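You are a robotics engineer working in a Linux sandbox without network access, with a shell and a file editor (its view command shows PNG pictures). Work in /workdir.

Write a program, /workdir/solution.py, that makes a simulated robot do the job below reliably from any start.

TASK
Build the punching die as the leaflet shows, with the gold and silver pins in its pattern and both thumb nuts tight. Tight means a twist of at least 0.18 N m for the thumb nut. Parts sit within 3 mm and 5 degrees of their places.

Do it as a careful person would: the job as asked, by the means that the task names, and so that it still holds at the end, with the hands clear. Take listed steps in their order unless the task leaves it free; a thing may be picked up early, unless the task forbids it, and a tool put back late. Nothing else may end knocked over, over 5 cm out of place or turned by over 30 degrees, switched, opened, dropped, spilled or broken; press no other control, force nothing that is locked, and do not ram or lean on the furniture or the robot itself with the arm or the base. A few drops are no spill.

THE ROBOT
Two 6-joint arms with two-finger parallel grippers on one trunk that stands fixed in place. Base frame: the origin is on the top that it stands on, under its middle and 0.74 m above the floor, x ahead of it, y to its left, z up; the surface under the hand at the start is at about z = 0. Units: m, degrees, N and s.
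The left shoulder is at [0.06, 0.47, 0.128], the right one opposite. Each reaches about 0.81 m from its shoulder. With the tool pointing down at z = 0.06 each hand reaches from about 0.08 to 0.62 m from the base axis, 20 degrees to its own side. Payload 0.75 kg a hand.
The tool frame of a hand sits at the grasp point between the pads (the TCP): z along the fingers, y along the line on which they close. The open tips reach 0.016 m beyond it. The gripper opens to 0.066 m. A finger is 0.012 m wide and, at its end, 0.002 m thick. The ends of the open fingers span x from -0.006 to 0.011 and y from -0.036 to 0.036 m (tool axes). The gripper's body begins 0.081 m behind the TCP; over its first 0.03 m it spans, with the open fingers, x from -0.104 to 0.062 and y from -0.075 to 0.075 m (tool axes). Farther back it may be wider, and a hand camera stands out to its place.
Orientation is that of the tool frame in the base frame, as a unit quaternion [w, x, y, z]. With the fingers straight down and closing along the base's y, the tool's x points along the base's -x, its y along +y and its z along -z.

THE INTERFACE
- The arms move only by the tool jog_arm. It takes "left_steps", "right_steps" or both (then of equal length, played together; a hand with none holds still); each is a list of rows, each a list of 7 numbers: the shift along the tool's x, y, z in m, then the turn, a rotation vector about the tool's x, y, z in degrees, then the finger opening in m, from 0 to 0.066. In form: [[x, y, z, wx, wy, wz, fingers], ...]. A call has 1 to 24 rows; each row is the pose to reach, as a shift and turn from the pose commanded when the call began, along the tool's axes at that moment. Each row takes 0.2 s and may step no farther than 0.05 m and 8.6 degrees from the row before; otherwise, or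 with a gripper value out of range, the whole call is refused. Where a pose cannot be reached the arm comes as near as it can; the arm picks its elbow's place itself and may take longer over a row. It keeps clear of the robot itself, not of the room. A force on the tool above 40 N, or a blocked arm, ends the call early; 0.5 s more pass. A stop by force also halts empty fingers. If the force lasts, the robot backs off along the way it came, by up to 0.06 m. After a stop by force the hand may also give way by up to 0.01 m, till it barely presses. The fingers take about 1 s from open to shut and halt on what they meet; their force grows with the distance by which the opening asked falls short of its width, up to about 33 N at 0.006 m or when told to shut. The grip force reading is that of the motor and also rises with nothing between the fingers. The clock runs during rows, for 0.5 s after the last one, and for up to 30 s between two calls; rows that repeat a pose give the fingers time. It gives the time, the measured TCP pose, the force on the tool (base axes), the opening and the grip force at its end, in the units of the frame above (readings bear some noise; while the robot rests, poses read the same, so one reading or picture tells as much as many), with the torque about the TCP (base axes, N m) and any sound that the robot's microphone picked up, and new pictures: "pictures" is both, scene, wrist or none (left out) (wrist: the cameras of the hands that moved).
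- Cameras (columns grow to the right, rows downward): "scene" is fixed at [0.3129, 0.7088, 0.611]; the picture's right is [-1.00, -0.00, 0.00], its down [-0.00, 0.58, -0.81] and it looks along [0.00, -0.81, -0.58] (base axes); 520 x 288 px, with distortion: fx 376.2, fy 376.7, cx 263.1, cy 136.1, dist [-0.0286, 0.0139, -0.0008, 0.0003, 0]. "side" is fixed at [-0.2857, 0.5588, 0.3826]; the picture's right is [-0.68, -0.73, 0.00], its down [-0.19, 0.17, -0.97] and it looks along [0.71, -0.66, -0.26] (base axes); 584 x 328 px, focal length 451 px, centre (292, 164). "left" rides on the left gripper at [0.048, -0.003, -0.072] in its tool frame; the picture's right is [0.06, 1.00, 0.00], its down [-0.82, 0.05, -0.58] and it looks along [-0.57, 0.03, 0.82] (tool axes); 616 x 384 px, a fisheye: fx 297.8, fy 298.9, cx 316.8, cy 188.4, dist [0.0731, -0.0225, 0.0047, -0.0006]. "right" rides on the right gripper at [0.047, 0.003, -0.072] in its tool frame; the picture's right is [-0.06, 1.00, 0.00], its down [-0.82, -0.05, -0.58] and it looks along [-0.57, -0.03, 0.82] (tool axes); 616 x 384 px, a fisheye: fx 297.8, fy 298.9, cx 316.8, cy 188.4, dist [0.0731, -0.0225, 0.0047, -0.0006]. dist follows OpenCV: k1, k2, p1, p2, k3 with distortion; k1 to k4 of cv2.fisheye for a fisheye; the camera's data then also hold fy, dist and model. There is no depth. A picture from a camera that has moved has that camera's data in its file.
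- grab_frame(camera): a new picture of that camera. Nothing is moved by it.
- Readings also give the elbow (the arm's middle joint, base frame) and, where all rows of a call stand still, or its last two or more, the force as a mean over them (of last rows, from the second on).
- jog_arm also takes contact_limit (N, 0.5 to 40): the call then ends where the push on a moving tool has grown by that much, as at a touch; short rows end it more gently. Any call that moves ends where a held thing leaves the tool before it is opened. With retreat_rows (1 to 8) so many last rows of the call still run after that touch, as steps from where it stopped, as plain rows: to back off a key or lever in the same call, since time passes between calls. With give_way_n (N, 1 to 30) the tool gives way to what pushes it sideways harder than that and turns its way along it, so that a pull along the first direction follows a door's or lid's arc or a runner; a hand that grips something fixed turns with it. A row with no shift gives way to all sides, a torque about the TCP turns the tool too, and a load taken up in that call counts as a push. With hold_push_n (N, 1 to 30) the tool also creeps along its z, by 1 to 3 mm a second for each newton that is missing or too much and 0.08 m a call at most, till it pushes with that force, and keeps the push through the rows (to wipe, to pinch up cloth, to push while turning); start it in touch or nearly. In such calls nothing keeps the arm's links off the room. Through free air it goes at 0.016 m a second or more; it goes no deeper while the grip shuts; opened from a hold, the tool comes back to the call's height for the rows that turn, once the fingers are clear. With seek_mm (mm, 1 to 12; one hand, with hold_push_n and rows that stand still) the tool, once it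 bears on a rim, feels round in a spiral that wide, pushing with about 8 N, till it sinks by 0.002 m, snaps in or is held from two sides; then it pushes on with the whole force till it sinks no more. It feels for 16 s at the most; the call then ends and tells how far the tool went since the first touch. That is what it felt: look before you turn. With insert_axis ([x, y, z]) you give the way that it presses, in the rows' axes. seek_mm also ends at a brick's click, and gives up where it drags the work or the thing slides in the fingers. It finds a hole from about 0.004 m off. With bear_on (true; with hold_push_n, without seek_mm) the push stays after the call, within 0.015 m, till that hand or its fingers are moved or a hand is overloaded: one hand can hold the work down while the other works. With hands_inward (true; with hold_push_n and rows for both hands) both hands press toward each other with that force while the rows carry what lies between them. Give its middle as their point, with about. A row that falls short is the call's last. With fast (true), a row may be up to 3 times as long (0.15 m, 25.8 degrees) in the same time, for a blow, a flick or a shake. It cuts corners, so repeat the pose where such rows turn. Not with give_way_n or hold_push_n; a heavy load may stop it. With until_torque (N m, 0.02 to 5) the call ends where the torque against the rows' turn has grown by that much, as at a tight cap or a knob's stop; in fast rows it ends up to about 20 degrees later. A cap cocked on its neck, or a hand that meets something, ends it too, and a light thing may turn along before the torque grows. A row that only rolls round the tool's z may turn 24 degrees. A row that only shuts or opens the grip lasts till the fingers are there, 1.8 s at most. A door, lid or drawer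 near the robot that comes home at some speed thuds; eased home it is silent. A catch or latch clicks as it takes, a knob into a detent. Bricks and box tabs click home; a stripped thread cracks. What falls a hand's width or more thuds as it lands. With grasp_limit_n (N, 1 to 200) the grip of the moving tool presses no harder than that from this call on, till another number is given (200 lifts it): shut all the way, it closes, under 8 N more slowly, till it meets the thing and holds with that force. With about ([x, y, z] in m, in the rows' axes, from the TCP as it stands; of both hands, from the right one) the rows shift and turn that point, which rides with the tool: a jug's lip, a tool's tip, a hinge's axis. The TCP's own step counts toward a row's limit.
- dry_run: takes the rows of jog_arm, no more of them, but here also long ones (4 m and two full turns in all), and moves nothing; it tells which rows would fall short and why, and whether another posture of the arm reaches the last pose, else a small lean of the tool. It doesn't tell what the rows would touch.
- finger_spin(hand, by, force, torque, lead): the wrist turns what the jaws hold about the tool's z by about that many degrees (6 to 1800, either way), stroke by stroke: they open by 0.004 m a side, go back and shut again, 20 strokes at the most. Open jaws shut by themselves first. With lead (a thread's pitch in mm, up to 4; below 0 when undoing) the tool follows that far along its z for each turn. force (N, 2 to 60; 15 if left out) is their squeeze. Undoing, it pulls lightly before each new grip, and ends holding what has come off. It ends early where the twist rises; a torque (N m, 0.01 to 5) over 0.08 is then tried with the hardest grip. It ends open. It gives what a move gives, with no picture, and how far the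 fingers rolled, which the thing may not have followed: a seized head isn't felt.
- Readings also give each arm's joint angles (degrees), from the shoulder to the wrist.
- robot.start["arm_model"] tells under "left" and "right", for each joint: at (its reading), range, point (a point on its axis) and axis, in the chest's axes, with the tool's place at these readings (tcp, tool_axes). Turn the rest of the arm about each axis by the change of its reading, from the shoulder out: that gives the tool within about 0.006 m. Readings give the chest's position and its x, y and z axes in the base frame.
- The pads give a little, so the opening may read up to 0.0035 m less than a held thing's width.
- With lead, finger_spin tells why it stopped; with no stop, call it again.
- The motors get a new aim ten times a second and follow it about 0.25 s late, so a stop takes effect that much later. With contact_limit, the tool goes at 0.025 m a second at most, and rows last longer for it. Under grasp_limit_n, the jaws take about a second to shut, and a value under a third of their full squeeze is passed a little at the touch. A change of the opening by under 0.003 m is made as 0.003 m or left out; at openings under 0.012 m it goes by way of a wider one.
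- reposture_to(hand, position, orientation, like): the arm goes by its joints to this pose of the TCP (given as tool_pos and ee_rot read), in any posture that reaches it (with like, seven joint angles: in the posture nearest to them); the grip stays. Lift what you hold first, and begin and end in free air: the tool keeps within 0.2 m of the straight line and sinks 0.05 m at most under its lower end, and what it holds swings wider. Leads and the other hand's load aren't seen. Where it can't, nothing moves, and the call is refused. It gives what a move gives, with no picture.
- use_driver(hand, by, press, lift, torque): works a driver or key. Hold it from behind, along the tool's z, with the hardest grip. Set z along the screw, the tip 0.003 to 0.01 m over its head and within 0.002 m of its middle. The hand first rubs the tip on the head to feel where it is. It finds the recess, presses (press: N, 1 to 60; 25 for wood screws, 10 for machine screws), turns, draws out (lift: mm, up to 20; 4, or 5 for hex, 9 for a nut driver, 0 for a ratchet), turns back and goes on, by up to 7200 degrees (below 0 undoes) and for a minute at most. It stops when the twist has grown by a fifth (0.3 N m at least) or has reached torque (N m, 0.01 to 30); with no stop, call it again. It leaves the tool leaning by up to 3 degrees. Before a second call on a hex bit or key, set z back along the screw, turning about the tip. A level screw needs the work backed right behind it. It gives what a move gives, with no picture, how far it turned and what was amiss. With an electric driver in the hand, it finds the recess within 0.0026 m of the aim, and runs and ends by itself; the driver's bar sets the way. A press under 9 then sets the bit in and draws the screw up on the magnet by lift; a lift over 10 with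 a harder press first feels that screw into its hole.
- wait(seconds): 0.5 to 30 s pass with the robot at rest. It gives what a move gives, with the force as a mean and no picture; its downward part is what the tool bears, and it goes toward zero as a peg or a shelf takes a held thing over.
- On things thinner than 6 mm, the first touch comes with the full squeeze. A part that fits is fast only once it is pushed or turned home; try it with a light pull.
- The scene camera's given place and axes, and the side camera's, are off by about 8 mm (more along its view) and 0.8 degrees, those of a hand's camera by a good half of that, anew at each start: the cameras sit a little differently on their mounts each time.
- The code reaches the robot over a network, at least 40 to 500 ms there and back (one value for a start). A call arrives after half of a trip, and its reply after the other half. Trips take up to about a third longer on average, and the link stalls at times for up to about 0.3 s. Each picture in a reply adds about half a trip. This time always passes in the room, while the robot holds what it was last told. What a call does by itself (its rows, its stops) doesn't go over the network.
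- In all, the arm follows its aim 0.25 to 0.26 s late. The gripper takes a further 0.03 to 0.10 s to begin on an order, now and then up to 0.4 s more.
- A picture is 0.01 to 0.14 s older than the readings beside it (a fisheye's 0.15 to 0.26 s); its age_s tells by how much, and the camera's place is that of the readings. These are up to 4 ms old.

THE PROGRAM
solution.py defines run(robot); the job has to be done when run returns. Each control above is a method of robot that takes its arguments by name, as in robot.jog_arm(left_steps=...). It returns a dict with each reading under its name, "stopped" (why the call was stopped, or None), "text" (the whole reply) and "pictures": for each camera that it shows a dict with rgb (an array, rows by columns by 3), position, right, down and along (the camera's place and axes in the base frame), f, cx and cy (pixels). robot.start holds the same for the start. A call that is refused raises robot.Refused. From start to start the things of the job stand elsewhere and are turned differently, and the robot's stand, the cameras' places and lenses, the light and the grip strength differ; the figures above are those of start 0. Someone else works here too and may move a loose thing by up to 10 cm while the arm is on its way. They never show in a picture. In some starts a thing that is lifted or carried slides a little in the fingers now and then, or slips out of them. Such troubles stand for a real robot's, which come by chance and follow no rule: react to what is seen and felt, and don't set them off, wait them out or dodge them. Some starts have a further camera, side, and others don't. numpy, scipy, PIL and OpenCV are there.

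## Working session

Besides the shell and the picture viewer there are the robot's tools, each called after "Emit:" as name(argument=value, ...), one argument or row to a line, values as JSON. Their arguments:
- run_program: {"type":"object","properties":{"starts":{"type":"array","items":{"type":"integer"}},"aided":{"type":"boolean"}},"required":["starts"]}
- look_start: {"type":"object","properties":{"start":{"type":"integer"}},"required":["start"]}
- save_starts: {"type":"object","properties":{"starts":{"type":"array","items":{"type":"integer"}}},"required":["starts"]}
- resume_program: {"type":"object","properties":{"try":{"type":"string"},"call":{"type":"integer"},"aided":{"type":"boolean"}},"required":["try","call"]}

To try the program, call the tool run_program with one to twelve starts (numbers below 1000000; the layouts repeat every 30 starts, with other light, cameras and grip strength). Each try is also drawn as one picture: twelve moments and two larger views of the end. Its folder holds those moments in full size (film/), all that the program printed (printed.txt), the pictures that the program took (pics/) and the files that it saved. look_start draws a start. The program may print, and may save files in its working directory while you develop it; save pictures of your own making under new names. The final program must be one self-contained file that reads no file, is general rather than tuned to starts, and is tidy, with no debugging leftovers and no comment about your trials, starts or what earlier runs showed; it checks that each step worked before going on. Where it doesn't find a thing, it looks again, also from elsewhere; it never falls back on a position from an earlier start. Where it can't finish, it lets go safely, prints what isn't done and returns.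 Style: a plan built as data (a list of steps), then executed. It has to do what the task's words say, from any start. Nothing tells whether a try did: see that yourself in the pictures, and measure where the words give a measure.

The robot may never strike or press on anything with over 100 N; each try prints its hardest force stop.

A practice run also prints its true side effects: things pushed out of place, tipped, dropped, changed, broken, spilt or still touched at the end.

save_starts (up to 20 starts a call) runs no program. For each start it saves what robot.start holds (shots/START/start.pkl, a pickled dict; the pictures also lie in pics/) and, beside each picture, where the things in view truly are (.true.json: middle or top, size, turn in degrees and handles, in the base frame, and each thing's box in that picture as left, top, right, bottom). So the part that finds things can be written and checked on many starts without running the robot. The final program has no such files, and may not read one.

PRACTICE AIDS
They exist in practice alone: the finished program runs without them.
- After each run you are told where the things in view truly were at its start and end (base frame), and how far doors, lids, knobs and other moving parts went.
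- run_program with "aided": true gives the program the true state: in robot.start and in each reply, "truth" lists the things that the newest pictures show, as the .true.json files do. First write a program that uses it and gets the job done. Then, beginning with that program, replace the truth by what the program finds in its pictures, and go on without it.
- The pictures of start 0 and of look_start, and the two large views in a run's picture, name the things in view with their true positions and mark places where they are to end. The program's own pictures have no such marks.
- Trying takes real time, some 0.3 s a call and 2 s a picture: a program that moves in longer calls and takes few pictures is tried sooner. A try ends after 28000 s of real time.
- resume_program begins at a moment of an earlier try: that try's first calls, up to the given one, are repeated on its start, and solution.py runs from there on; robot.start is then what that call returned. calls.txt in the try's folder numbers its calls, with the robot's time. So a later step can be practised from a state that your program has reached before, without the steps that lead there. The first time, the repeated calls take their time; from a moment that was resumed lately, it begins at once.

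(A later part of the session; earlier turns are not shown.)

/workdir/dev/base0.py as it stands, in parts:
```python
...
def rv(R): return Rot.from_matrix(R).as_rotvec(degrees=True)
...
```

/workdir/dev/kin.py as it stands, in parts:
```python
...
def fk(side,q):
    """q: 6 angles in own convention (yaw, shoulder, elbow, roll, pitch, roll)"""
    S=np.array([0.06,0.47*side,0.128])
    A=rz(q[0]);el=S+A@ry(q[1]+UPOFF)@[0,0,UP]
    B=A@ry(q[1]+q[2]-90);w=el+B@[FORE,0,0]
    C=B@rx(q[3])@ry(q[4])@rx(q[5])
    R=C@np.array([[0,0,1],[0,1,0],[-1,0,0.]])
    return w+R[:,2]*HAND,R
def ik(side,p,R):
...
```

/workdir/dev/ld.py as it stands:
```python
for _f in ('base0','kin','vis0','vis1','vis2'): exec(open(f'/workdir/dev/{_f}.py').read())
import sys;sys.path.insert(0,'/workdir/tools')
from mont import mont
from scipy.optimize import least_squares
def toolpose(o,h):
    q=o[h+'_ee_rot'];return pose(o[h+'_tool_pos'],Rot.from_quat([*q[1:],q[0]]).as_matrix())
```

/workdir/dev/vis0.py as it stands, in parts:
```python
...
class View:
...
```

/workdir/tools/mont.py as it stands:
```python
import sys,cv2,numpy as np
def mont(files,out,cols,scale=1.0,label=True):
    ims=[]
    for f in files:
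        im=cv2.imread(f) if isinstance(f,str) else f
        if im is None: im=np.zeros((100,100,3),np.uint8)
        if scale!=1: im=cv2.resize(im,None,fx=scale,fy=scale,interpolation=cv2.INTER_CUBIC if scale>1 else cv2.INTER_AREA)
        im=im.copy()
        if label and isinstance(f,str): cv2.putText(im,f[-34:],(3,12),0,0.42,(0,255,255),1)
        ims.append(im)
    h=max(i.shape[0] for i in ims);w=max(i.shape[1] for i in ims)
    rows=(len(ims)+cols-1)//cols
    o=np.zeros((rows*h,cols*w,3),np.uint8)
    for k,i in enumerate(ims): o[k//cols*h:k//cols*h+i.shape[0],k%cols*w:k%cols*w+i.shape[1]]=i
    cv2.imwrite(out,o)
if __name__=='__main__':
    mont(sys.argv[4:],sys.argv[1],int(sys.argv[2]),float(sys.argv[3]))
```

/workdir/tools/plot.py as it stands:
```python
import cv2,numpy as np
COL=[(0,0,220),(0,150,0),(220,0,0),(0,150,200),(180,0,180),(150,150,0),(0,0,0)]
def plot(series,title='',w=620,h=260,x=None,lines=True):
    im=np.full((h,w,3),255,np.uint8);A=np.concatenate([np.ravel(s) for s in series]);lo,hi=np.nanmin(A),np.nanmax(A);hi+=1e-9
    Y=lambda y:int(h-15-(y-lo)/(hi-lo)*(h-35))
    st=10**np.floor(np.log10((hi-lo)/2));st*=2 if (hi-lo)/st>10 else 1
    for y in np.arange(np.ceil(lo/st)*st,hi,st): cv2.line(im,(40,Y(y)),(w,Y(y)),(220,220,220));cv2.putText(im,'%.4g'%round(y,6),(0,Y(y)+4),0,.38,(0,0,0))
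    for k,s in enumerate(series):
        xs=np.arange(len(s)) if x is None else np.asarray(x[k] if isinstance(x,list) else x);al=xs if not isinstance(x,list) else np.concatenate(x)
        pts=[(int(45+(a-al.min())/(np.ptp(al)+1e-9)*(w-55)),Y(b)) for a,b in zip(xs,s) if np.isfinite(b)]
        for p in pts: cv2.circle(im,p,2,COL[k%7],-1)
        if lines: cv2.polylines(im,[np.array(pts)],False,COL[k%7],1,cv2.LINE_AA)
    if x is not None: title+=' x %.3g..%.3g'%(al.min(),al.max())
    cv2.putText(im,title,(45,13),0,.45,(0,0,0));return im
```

View /workdir/v/m1.png

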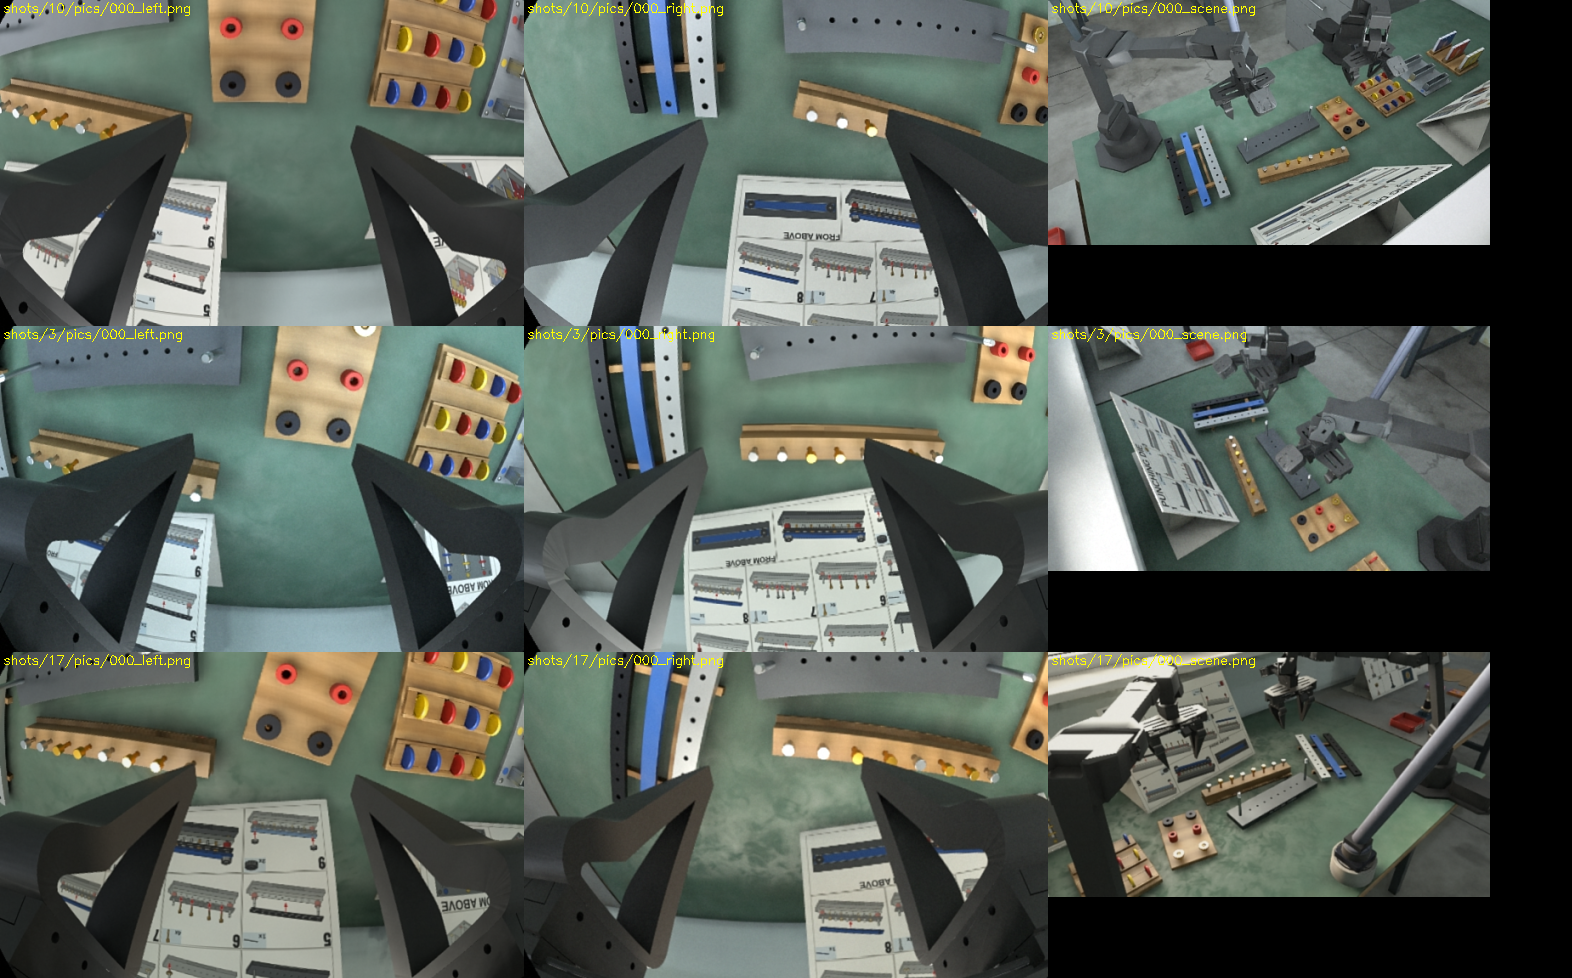

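```bash
cd /workdir; P=runs/006_start10/pics; python3 tools/mont.py v/m1.png 3 0.85 $P/007_left.png $P/009_left.png $P/016_left.png $P/023_right.png $P/031_right.png $P/042_right.png $P/056_right.png $P/049_right.png $P/039_right.png
python3 - <<'E'
import pickle,numpy as np
L=pickle.load(open('/workdir/runs/006_start10/log.pkl','rb'))
o=[l['o'] for l in L if l['o'].get('pictures')][0]
print({k:v for k,v in o.items() if k!='pictures'})
print({k:v for k,v in list(o['pictures'].values())[0].items() if k!='rgb'})
s=pickle.load(open('/workdir/shots/10/start.pkl','rb'))
print([j['range'] for j in s['arm_model']['left']['joints']] if 'joints' in s['arm_model']['left'] else s['arm_model']['left'])
E
```

```text
{'stopped': None, 'text': "time_s: 5.0\nleft_tool_pos: [0.2959, 0.2131, 0.1157]\nleft_ee_rot: [-0.004, -0.002, 1.0, 0.008]\nleft_ft_force: [-2.9, 2.8, -0.1]\nleft_moment: [0.06, 0.08, -0.01]\nleft_grip_width: 0.0659\nleft_gripper_force: 0.0\nleft_joint angles: [47.5, 2.6, 0.0, 108.8, -0.2, 69.6, 47.7]\nleft_elbow: [0.109, 0.416, 0.425]\nright_tool_pos: [0.2519, -0.149, 0.1869]\nright_ee_rot: [-0.01, 0.001, 1.0, -0.016]\nright_ft_force: [2.7, 4.8, 0.9]\nright_moment: [-0.09, 0.02, -0.02]\nright_grip_width: 0.0659\nright_gripper_force: 0.1\nright_joint angles: [59.1, 4.6, 0.0, 92.2, 0.1, 85.3, 59.1]\nright_elbow: [0.1031, -0.398, 0.422]\nleft joints allow a turn about the tool's z of: [220.0, -120.0]\nchest position: [0.0001, -0.0001, 0.128]\nchest axes: [[1.0, 0.0, 0.0], [0.0, 1.0, 0.0], [0.0, 0.0, 1.0]]", 'time_s': 5.0, 'left_tool_pos': [0.2959, 0.2131, 0.1157], 'left_ee_rot': [-0.004, -0.002, 1.0, 0.008], 'left_ft_force': [-2.9, 2.8, -0.1], 'left_moment': [0.06, 0.08, -0.01], 'left_grip_width': 0.0659, 'left_gripper_force': 0.0, 'left_joint angles': [47.5, 2.6, 0.0, 108.8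, -0.2, 69.6, 47.7], 'left_elbow': [0.109, 0.416, 0.425], 'right_tool_pos': [0.2519, -0.149, 0.1869], 'right_ee_rot': [-0.01, 0.001, 1.0, -0.016], 'right_ft_force': [2.7, 4.8, 0.9], 'right_moment': [-0.09, 0.02, -0.02], 'right_grip_width': 0.0659, 'right_gripper_force': 0.1, 'right_joint angles': [59.1, 4.6, 0.0, 92.2, 0.1, 85.3, 59.1], 'right_elbow': [0.1031, -0.398, 0.422], "left joints allow a turn about the tool's z of": [220.0, -120.0], 'chest position': [0.0001, -0.0001, 0.128], 'chest axes': [[1.0, 0.0, 0.0], [0.0, 1.0, 0.0], [0.0, 0.0, 1.0]], 'truth': [{'name': 'guide bar', 'centre': [0.268, -0.259, 0.019], 'size': [0.274, 0.03, 0.014], 'yaw': -6.0, 'tilt': 0, 'foot_top_z': [0.012, 0.026]}, {'name': 'pin carrier', 'centre': [0.257, -0.366, 0.016], 'size': [0.274, 0.026, 0.008], 'yaw': -6.0, 'tilt': 0, 'foot_top_z': [0.012, 0.02]}, {'name': 'pressure bar', 'centre': [0.263, -0.314, 0.016], 'size': [0.274, 0.024, 0.008], 'yaw': -6.0, 'tilt': 0, 'foot_top_z': [0.012, 0.02]}, {'name': 'long punch pin', 'centre': [0.453, 0.07, 0.032], 'size': [0.013, 0.013, 0.051], 'yaw': -105.0, 'tilt': 0, 'foot_top_z': [0.006, 0.057]}, {'name': 'short punch pin', 'centre': [0.462, 0.105, 0.03], 'size': [0.013, 0.013, 0.047], 'yaw': -105.0, 'tilt': 0, 'foot_top_z': [0.006, 0.053]}, {'name': 'long punch pin', 'centre': [0.444, 0.035, 0.032], 'size': [0.013, 0.013, 0.051], 'yaw': -105.0, 'tilt': 0, 'foot_top_z': [0.006, 0.057]}, {'name': 'short punch pin', 'centre': [0.435, 0.0, 0.03], 'size': [0.013, 0.013, 0.047], 'yaw': -105.0, 'tilt': 0, 'foot_top_z': [0.006, 0.053]}, {'name': 'short punch pin', 'centre': [0.407, -0.104, 0.03], 'size': [0.013, 0.013, 0.047], 'yaw': -105.0, 'tilt': 0, 'foot_top_z': [0.006, 0.053]}, {'name': 'long punch pin', 'centre': [0.425, -0.035, 0.032], 'size':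 [0.013, 0.013, 0.051], 'yaw': -105.0, 'tilt': 0, 'foot_top_z': [0.006, 0.057]}, {'name': 'short punch pin', 'centre': [0.398, -0.139, 0.03], 'size': [0.013, 0.013, 0.047], 'yaw': -105.0, 'tilt': 0, 'foot_top_z': [0.006, 0.053]}, {'name': 'long punch pin', 'centre': [0.416, -0.069, 0.032], 'size': [0.013, 0.013, 0.051], 'yaw': -105.0, 'tilt': 0, 'foot_top_z': [0.006, 0.057]}, {'name': 'brass spacer', 'centre': [0.281, 0.241, 0.021], 'size': [0.025, 0.024, 0.005], 'yaw': -90.0, 'tilt': 0, 'foot_top_z': [0.018, 0.023]}, {'name': 'urethane buffer', 'centre': [0.341, 0.241, 0.02], 'size': [0.021, 0.02, 0.02], 'yaw': -90.0, 'tilt': 0, 'foot_top_z': [0.01, 0.03]}, {'name': 'brass spacer', 'centre': [0.281, 0.181, 0.021], 'size': [0.025, 0.024, 0.005], 'yaw': -90.0, 'tilt': 0, 'foot_top_z': [0.018, 0.023]}, {'name': 'urethane buffer', 'centre': [0.341, 0.181, 0.02], 'size': [0.021, 0.02, 0.02], 'yaw': -90.0, 'tilt': 0, 'foot_top_z': [0.01, 0.03]}, {'name': 'thumb nut', 'centre': [0.401, 0.241, 0.017], 'size': [0.028, 0.028, 0.014], 'yaw': 90.0, 'tilt': 0, 'foot_top_z': [0.01, 0.024]}]}
{'position': array([0.2487, 0.2089, 0.1877]), 'right': array([-0.0614,  0.998 ,  0.016 ]), 'down': array([0.8221, 0.0414, 0.5679]), 'along': array([ 0.5661,  0.048 , -0.8229]), 'f': 297.8, 'cx': 316.8, 'cy': 188.4, 'fy': 298.9, 'dist': array([ 0.0731, -0.0225,  0.0047, -0.0006]), 'model': 'fisheye', 'age_s': 0.24}
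{'at': [40.92, 8.75, 0.0, 81.08, -0.02, 90.85, 40.84], 'range': [[-175.0, 175.0], [-104.0, 70.0], [0.0, 0.0], [2.0, 178.0], [-175.0, 175.0], [-105.0, 126.0], [-175.0, 175.0]], 'point': [[0.06, 0.47, -0.048], [0.06, 0.47, 0.0], [0.06, 0.47, 0.0], [0.1389, 0.4016, 0.2875], [0.2901, 0.2706, 0.2881], [0.3656, 0.2051, 0.2884], [0.3647, 0.2059, 0.1836]], 'axis': [[0.0, 0.0, -1.0], [0.655, 0.7557, 0.0], [0.0, 0.0, 0.0], [0.655, 0.7557, 0.0], [-0.7557, 0.655, -0.003], [0.655, 0.7557, 0.0004], [0.0087, -0.008, 0.9999]], 'slides': [False, False, False, False, False, False, False], 'tcp': [0.364, 0.2067, 0.0887], 'tool_axes': [[-1.0, 0.0005, 0.0079], [0.0006, 1.0, 0.008], [-0.0079, 0.008, -0.9999]]}
```

View /workdir/v/m1.png

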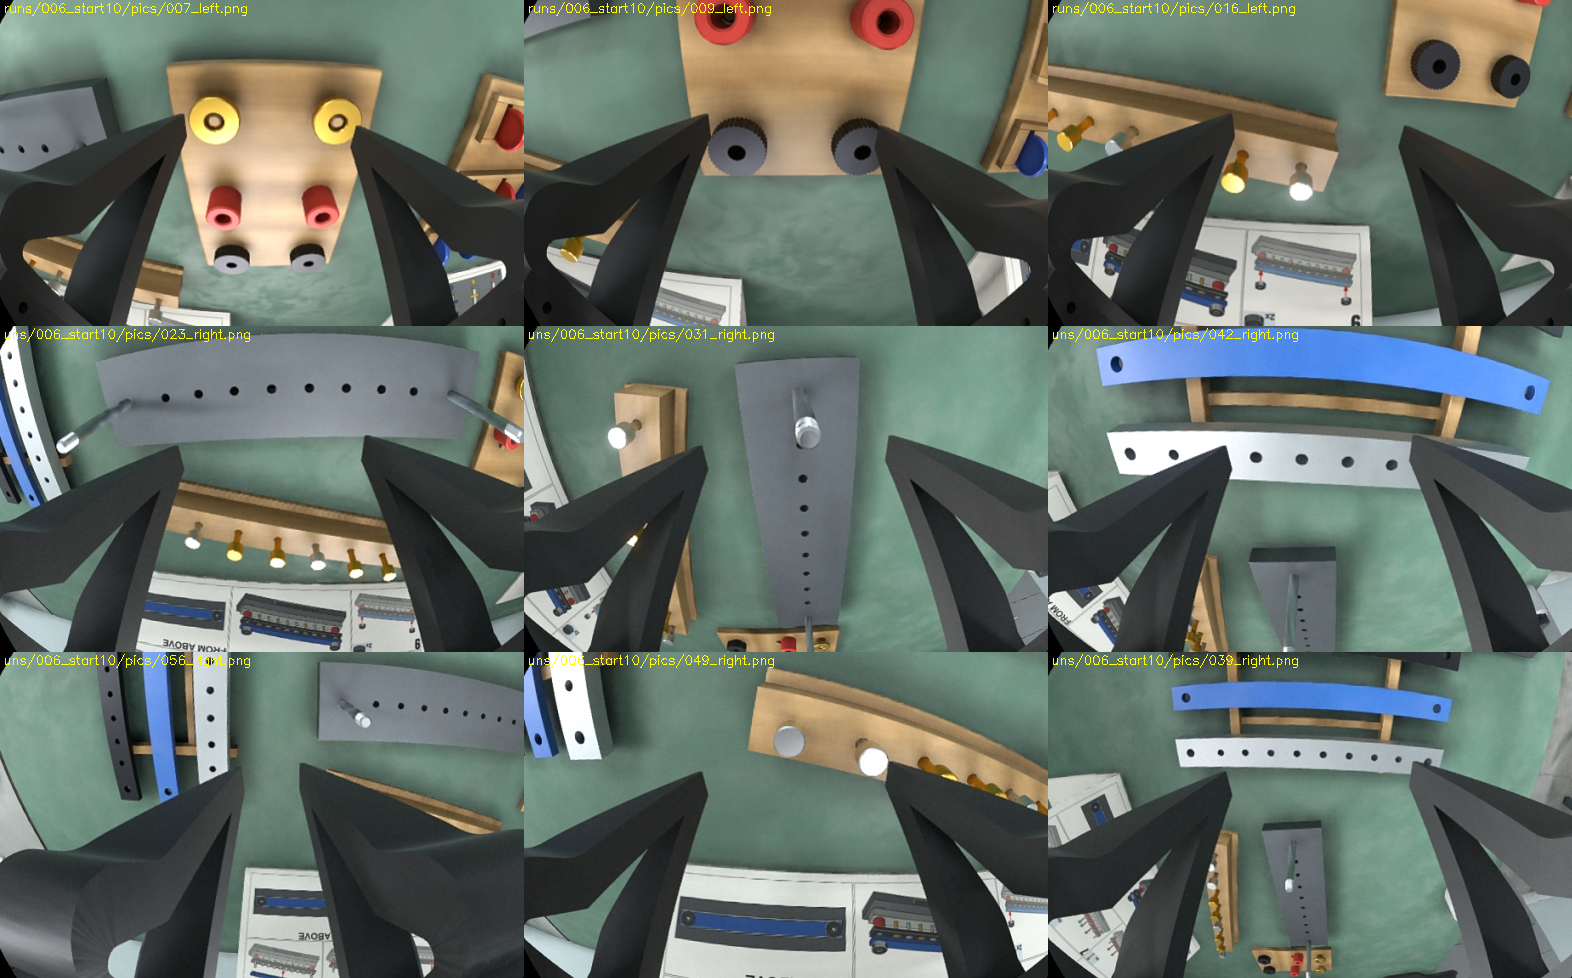

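```bash
cd /workdir; cat > /tmp/a.py <<'E'
exec(open('dev/ld.py').read())
from plot import plot
L=pickle.load(open('runs/008_start10/log.pkl','rb'));SD=dict(left=1,right=-1)
ims=[]
for h in SD:
    q=np.array([ik(SD[h],toolpose(o,h)[:3,3],toolpose(o,h)[:3,:3]) for t,Q,o in L]);c=np.array([Q[h][-1] for t,Q,o in L]);tag=np.array([t for t,Q,o in L])
    for t in ('rep1','rest1','rep3','rest3','rep8','rest8'):
        e=(c-q)[tag==t];print(h,t,e.mean(0).round(2),e.std(0).round(3))
    if h=='right':
      for j in range(6):
        i=np.arange(1,70);ims.append(plot([q[i,j]-q[i-1,j]],f'j{j} moved vs cmd-prev',x=c[i,j]-q[i-1,j],lines=False,w=500,h=330))
mont(ims,'v/m1.png',3)
g,_=pickle.load(open('dev/fingers.pkl','rb'));print(g*1e3)
print(pickle.load(open('dev/ba10.pkl','rb'))[2])
E
python3 /tmp/a.py
```

```text
left rep1 [ 0.1  -0.14  0.1   0.18 -0.14  0.1 ] [0.123 0.117 0.194 0.131 0.173 0.165]
left rest1 [ 0.06 -0.25  0.03  0.16 -0.1   0.06] [0.119 0.152 0.228 0.094 0.194 0.178]
left rep3 [ 0.09 -0.08 -0.03  0.18 -0.05  0.01] [0.097 0.09  0.189 0.102 0.197 0.126]
left rest3 [ 0.07 -0.18 -0.11  0.06 -0.01  0.  ] [0.091 0.115 0.231 0.124 0.224 0.125]
left rep8 [ 0.09 -0.13  0.01  0.19 -0.06  0.09] [0.082 0.122 0.155 0.131 0.13  0.171]
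left rest8 [ 0.09 -0.17 -0.06  0.12 -0.03  0.1 ] [0.089 0.107 0.155 0.187 0.119 0.17 ]
right rep1 [ 0.15 -0.25  0.37  0.17 -0.41  0.2 ] [0.073 0.148 0.302 0.083 0.234 0.095]
right rest1 [ 0.13 -0.24  0.12  0.14 -0.22  0.17] [0.085 0.133 0.256 0.092 0.186 0.142]
right rep3 [ 0.19 -0.25  0.2   0.05 -0.16  0.28] [0.061 0.18  0.324 0.096 0.227 0.192]
right rest3 [ 0.17 -0.37  0.18  0.03 -0.15  0.26] [0.077 0.193 0.348 0.071 0.207 0.19 ]
right rep8 [ 0.19 -0.2   0.12  0.1  -0.16  0.34] [0.08  0.14  0.162 0.094 0.196 0.143]
right rest8 [ 0.17 -0.22  0.05  0.09 -0.13  0.33] [0.08  0.13  0.194 0.093 0.23  0.149]
[  4.8696  -0.0549  -0.096   16.6083  26.7843 -25.1683   5.4903   2.2705]
{'dL': np.float64(283.75056108134925), 'dW': np.float64(71.86654218436476), 'dH': np.float64(17.782080470880945), 'post': np.float64(121.8459556258308), 'pr': np.float64(3.9891747488877276), 'pz': np.float64(91.74600818129484), 'pitch': 25.4, 'dh': np.float64(3.095716017559413), 'gh': np.float64(3.326406026050921), 'gH': np.float64(4.266202861347506), 'ch': np.float64(3.0716080858607633), 'cH': np.float64(4.178640158867408), 'bH': np.float64(4.580571461723653), 'gW': 30, 'cW': np.float64(26.02890301418341), 'bW': np.float64(23.639285997687463), 'rL': np.float64(289.882557733069), 'rW': np.float64(32.0047527577906), 'rH': np.float64(29.32985166180599), 'fL': np.float64(289.75772737458516), 'fW': np.float64(48.21099822652276), 'fH': np.float64(5.270815650297209), 'hr': np.float64(6.32924469456434), 'hh': np.float64(9.881863279973558), 'sr': np.float64(3.0945521344569187), 'tL': np.float64(168.4937671955864), 'tW': np.float64(107.42799717599443), 'tH': 10, 'sR': np.float64(11.930575521426105), 'sr2': np.float64(4.6), 'bR': np.float64(10.454641417175516), 'br': np.float64(4.485349083125893), 'nR': np.float64(13.861528476077746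), 'nr': np.float64(4.130919911693397), 'tx': np.float64(-0.576900919060204), 'sz': np.float64(22.056968713572605), 'bz': np.float64(28.216510558019973), 'nz': np.float64(23.58120923411187), 'lz': np.float64(56.268783193671666)}
```

View /workdir/v/m1.png

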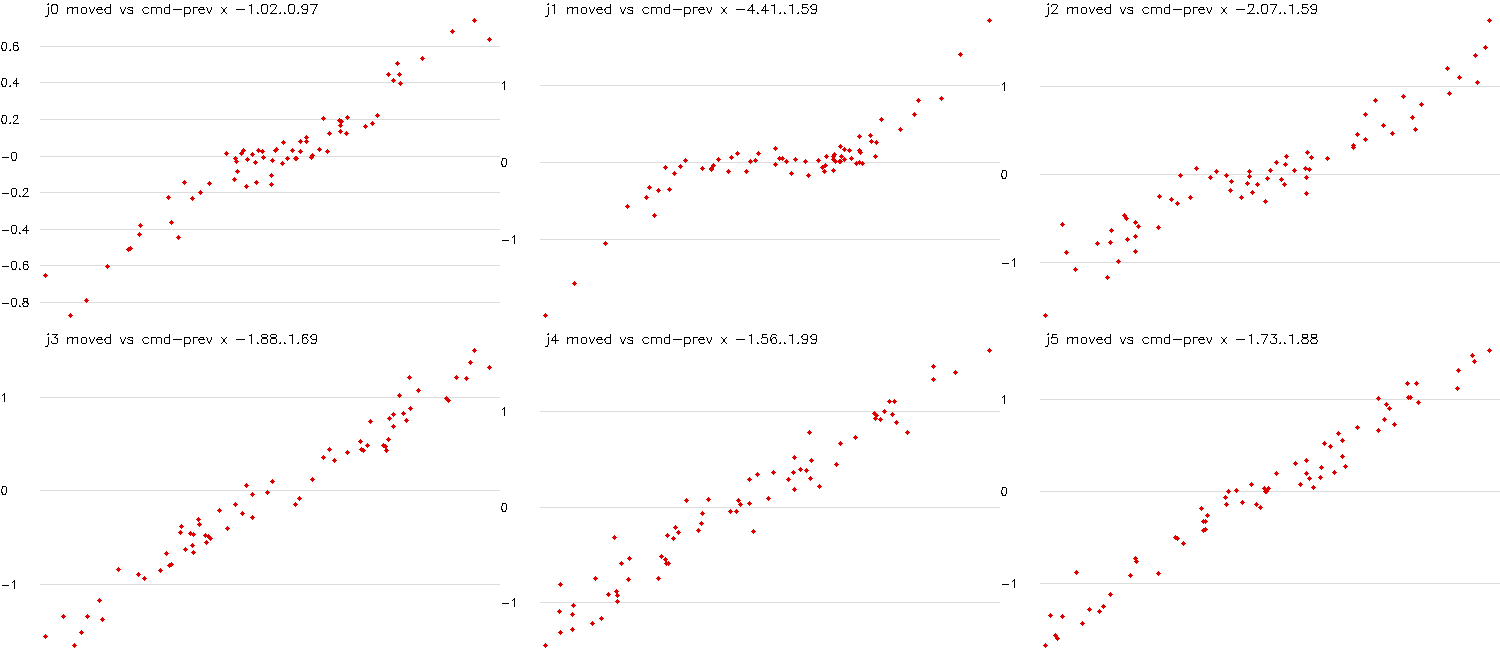

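```bash
cd /workdir; cat > /tmp/a.py <<'E'
exec(open('dev/ld.py').read())
from plot import plot
L=pickle.load(open('runs/008_start10/log.pkl','rb'));SD=dict(left=1,right=-1)
ims=[]
for h in SD:
    sd=SD[h]
    q=np.array([ik(SD[h],toolpose(o,h)[:3,3],toolpose(o,h)[:3,:3]) for t,Q,o in L]);c=np.array([Q[h][-1] for t,Q,o in L]);tag=np.array([t for t,Q,o in L])
    r=np.array([np.array(o[h+'_joint angles'])[[0,1,3,4,5,6]]*[-sd,1,1,-sd,1,-sd] for t,Q,o in L])
    print(h,'ik-joint',(q-r).mean(0).round(3),(q-r).std(0).round(3))
    dp=np.array([fk(sd,a)[0]-toolpose(o,h)[:3,3] for a,(t,Q,o) in zip(r,L)])*1e3;print('pos',dp.mean(0),dp.std(0))
    dr=np.array([rv(fk(sd,a)[1]@toolpose(o,h)[:3,:3].T) for a,(t,Q,o) in zip(r,L)]);print('rot',dr.mean(0),dr.std(0))
    for t in ('rep1','rest1','rep3','rest3','rep8','rest8'):
        e=(c-r)[tag==t];print(h,t,e.mean(0).round(2),e.std(0).round(3))
    if h=='right':
      for j in range(6):
        i=np.arange(1,70);ims.append(plot([r[i,j]-r[i-1,j]],f'j{j} moved vs cmd-prev',x=c[i,j]-r[i-1,j],lines=False,w=500,h=330))
    print(np.corrcoef((c-q)[70:].T).round(2))
mont(ims,'v/m1.png',3)
L=pickle.load(open('runs/006_start10/log.pkl','rb'))
for h in SD:
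    M=[inv(toolpose(l['o'],h))@View(l['o']['pictures'][h]).T0 for l in L if h in l['o'].get('pictures',{})]
    d=np.array([np.r_[(inv(M[0])@m)[:3,3]*1e3,rv((inv(M[0])@m)[:3,:3])] for m in M]);print(h,'cam vs tool',d.std(0))
E
python3 /tmp/a.py
```

```text
left ik-joint [-0.007 -0.015 -0.036  0.043  0.03  -0.067] [0.036 0.048 0.061 0.052 0.067 0.059]
pos [-0.1043 -0.0233 -0.2908] [0.2311 0.2121 0.2884]
rot [-0.0082  0.0472 -0.0529] [0.0631 0.0557 0.0607]
left rep1 [ 0.09 -0.15  0.07  0.25 -0.12  0.03] [0.122 0.115 0.177 0.113 0.139 0.155]
left rest1 [ 0.06 -0.27 -0.01  0.19 -0.08  0.01] [0.121 0.138 0.21  0.122 0.153 0.17 ]
left rep3 [ 0.09 -0.07 -0.08  0.2   0.02 -0.05] [0.12  0.082 0.174 0.088 0.203 0.126]
left rest3 [ 0.07 -0.18 -0.15  0.1   0.04 -0.07] [0.095 0.12  0.208 0.11  0.214 0.135]
left rep8 [ 0.07 -0.15 -0.03  0.25 -0.    0.02] [0.082 0.115 0.153 0.15  0.113 0.158]
left rest8 [ 0.07 -0.19 -0.09  0.18  0.03  0.02] [0.082 0.099 0.126 0.174 0.097 0.158]
[[ 1.   -0.08  0.22 -0.27 -0.2   0.62]
 [-0.08  1.   -0.6   0.14  0.29 -0.04]
 [ 0.22 -0.6   1.    0.21 -0.84  0.07]
 [-0.27  0.14  0.21  1.   -0.24 -0.18]
 [-0.2   0.29 -0.84 -0.24  1.   -0.  ]
 [ 0.62 -0.04  0.07 -0.18 -0.    1.  ]]
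right ik-joint [ 0.007 -0.017 -0.027 -0.036  0.019  0.058] [0.038 0.052 0.075 0.056 0.069 0.058]
pos [-0.0791  0.0089 -0.2734] [0.2408 0.2303 0.2913]
rot [-0.0018  0.0453  0.0484] [0.0604 0.0595 0.0588]
right rep1 [ 0.15 -0.23  0.3   0.13 -0.37  0.25] [0.084 0.146 0.323 0.088 0.239 0.124]
right rest1 [ 0.12 -0.3   0.15  0.12 -0.25  0.22] [0.083 0.161 0.31  0.086 0.215 0.11 ]
right rep3 [ 0.19 -0.28  0.2   0.04 -0.14  0.36] [0.044 0.198 0.332 0.068 0.212 0.2  ]
right rest3 [ 0.17 -0.38  0.13  0.02 -0.13  0.33] [0.077 0.183 0.343 0.08  0.196 0.203]
right rep8 [ 0.21 -0.21  0.07  0.05 -0.11  0.37] [0.076 0.135 0.158 0.09  0.197 0.128]
right rest8 [ 0.18 -0.23  0.03  0.05 -0.07  0.36] [0.102 0.128 0.157 0.09  0.193 0.131]
[[ 1.   -0.03  0.08 -0.35 -0.08  0.48]
 [-0.03  1.   -0.76  0.19  0.59  0.25]
 [ 0.08 -0.76  1.   -0.06 -0.89 -0.24]
 [-0.35  0.19 -0.06  1.    0.15 -0.13]
 [-0.08  0.59 -0.89  0.15  1.    0.25]
 [ 0.48  0.25 -0.24 -0.13  0.25  1.  ]]
left cam vs tool [0.2458 0.09   0.1859 0.0467 0.0628 0.0298]
right cam vs tool [0.2597 0.1693 0.1537 0.0431 0.0573 0.0335]
```

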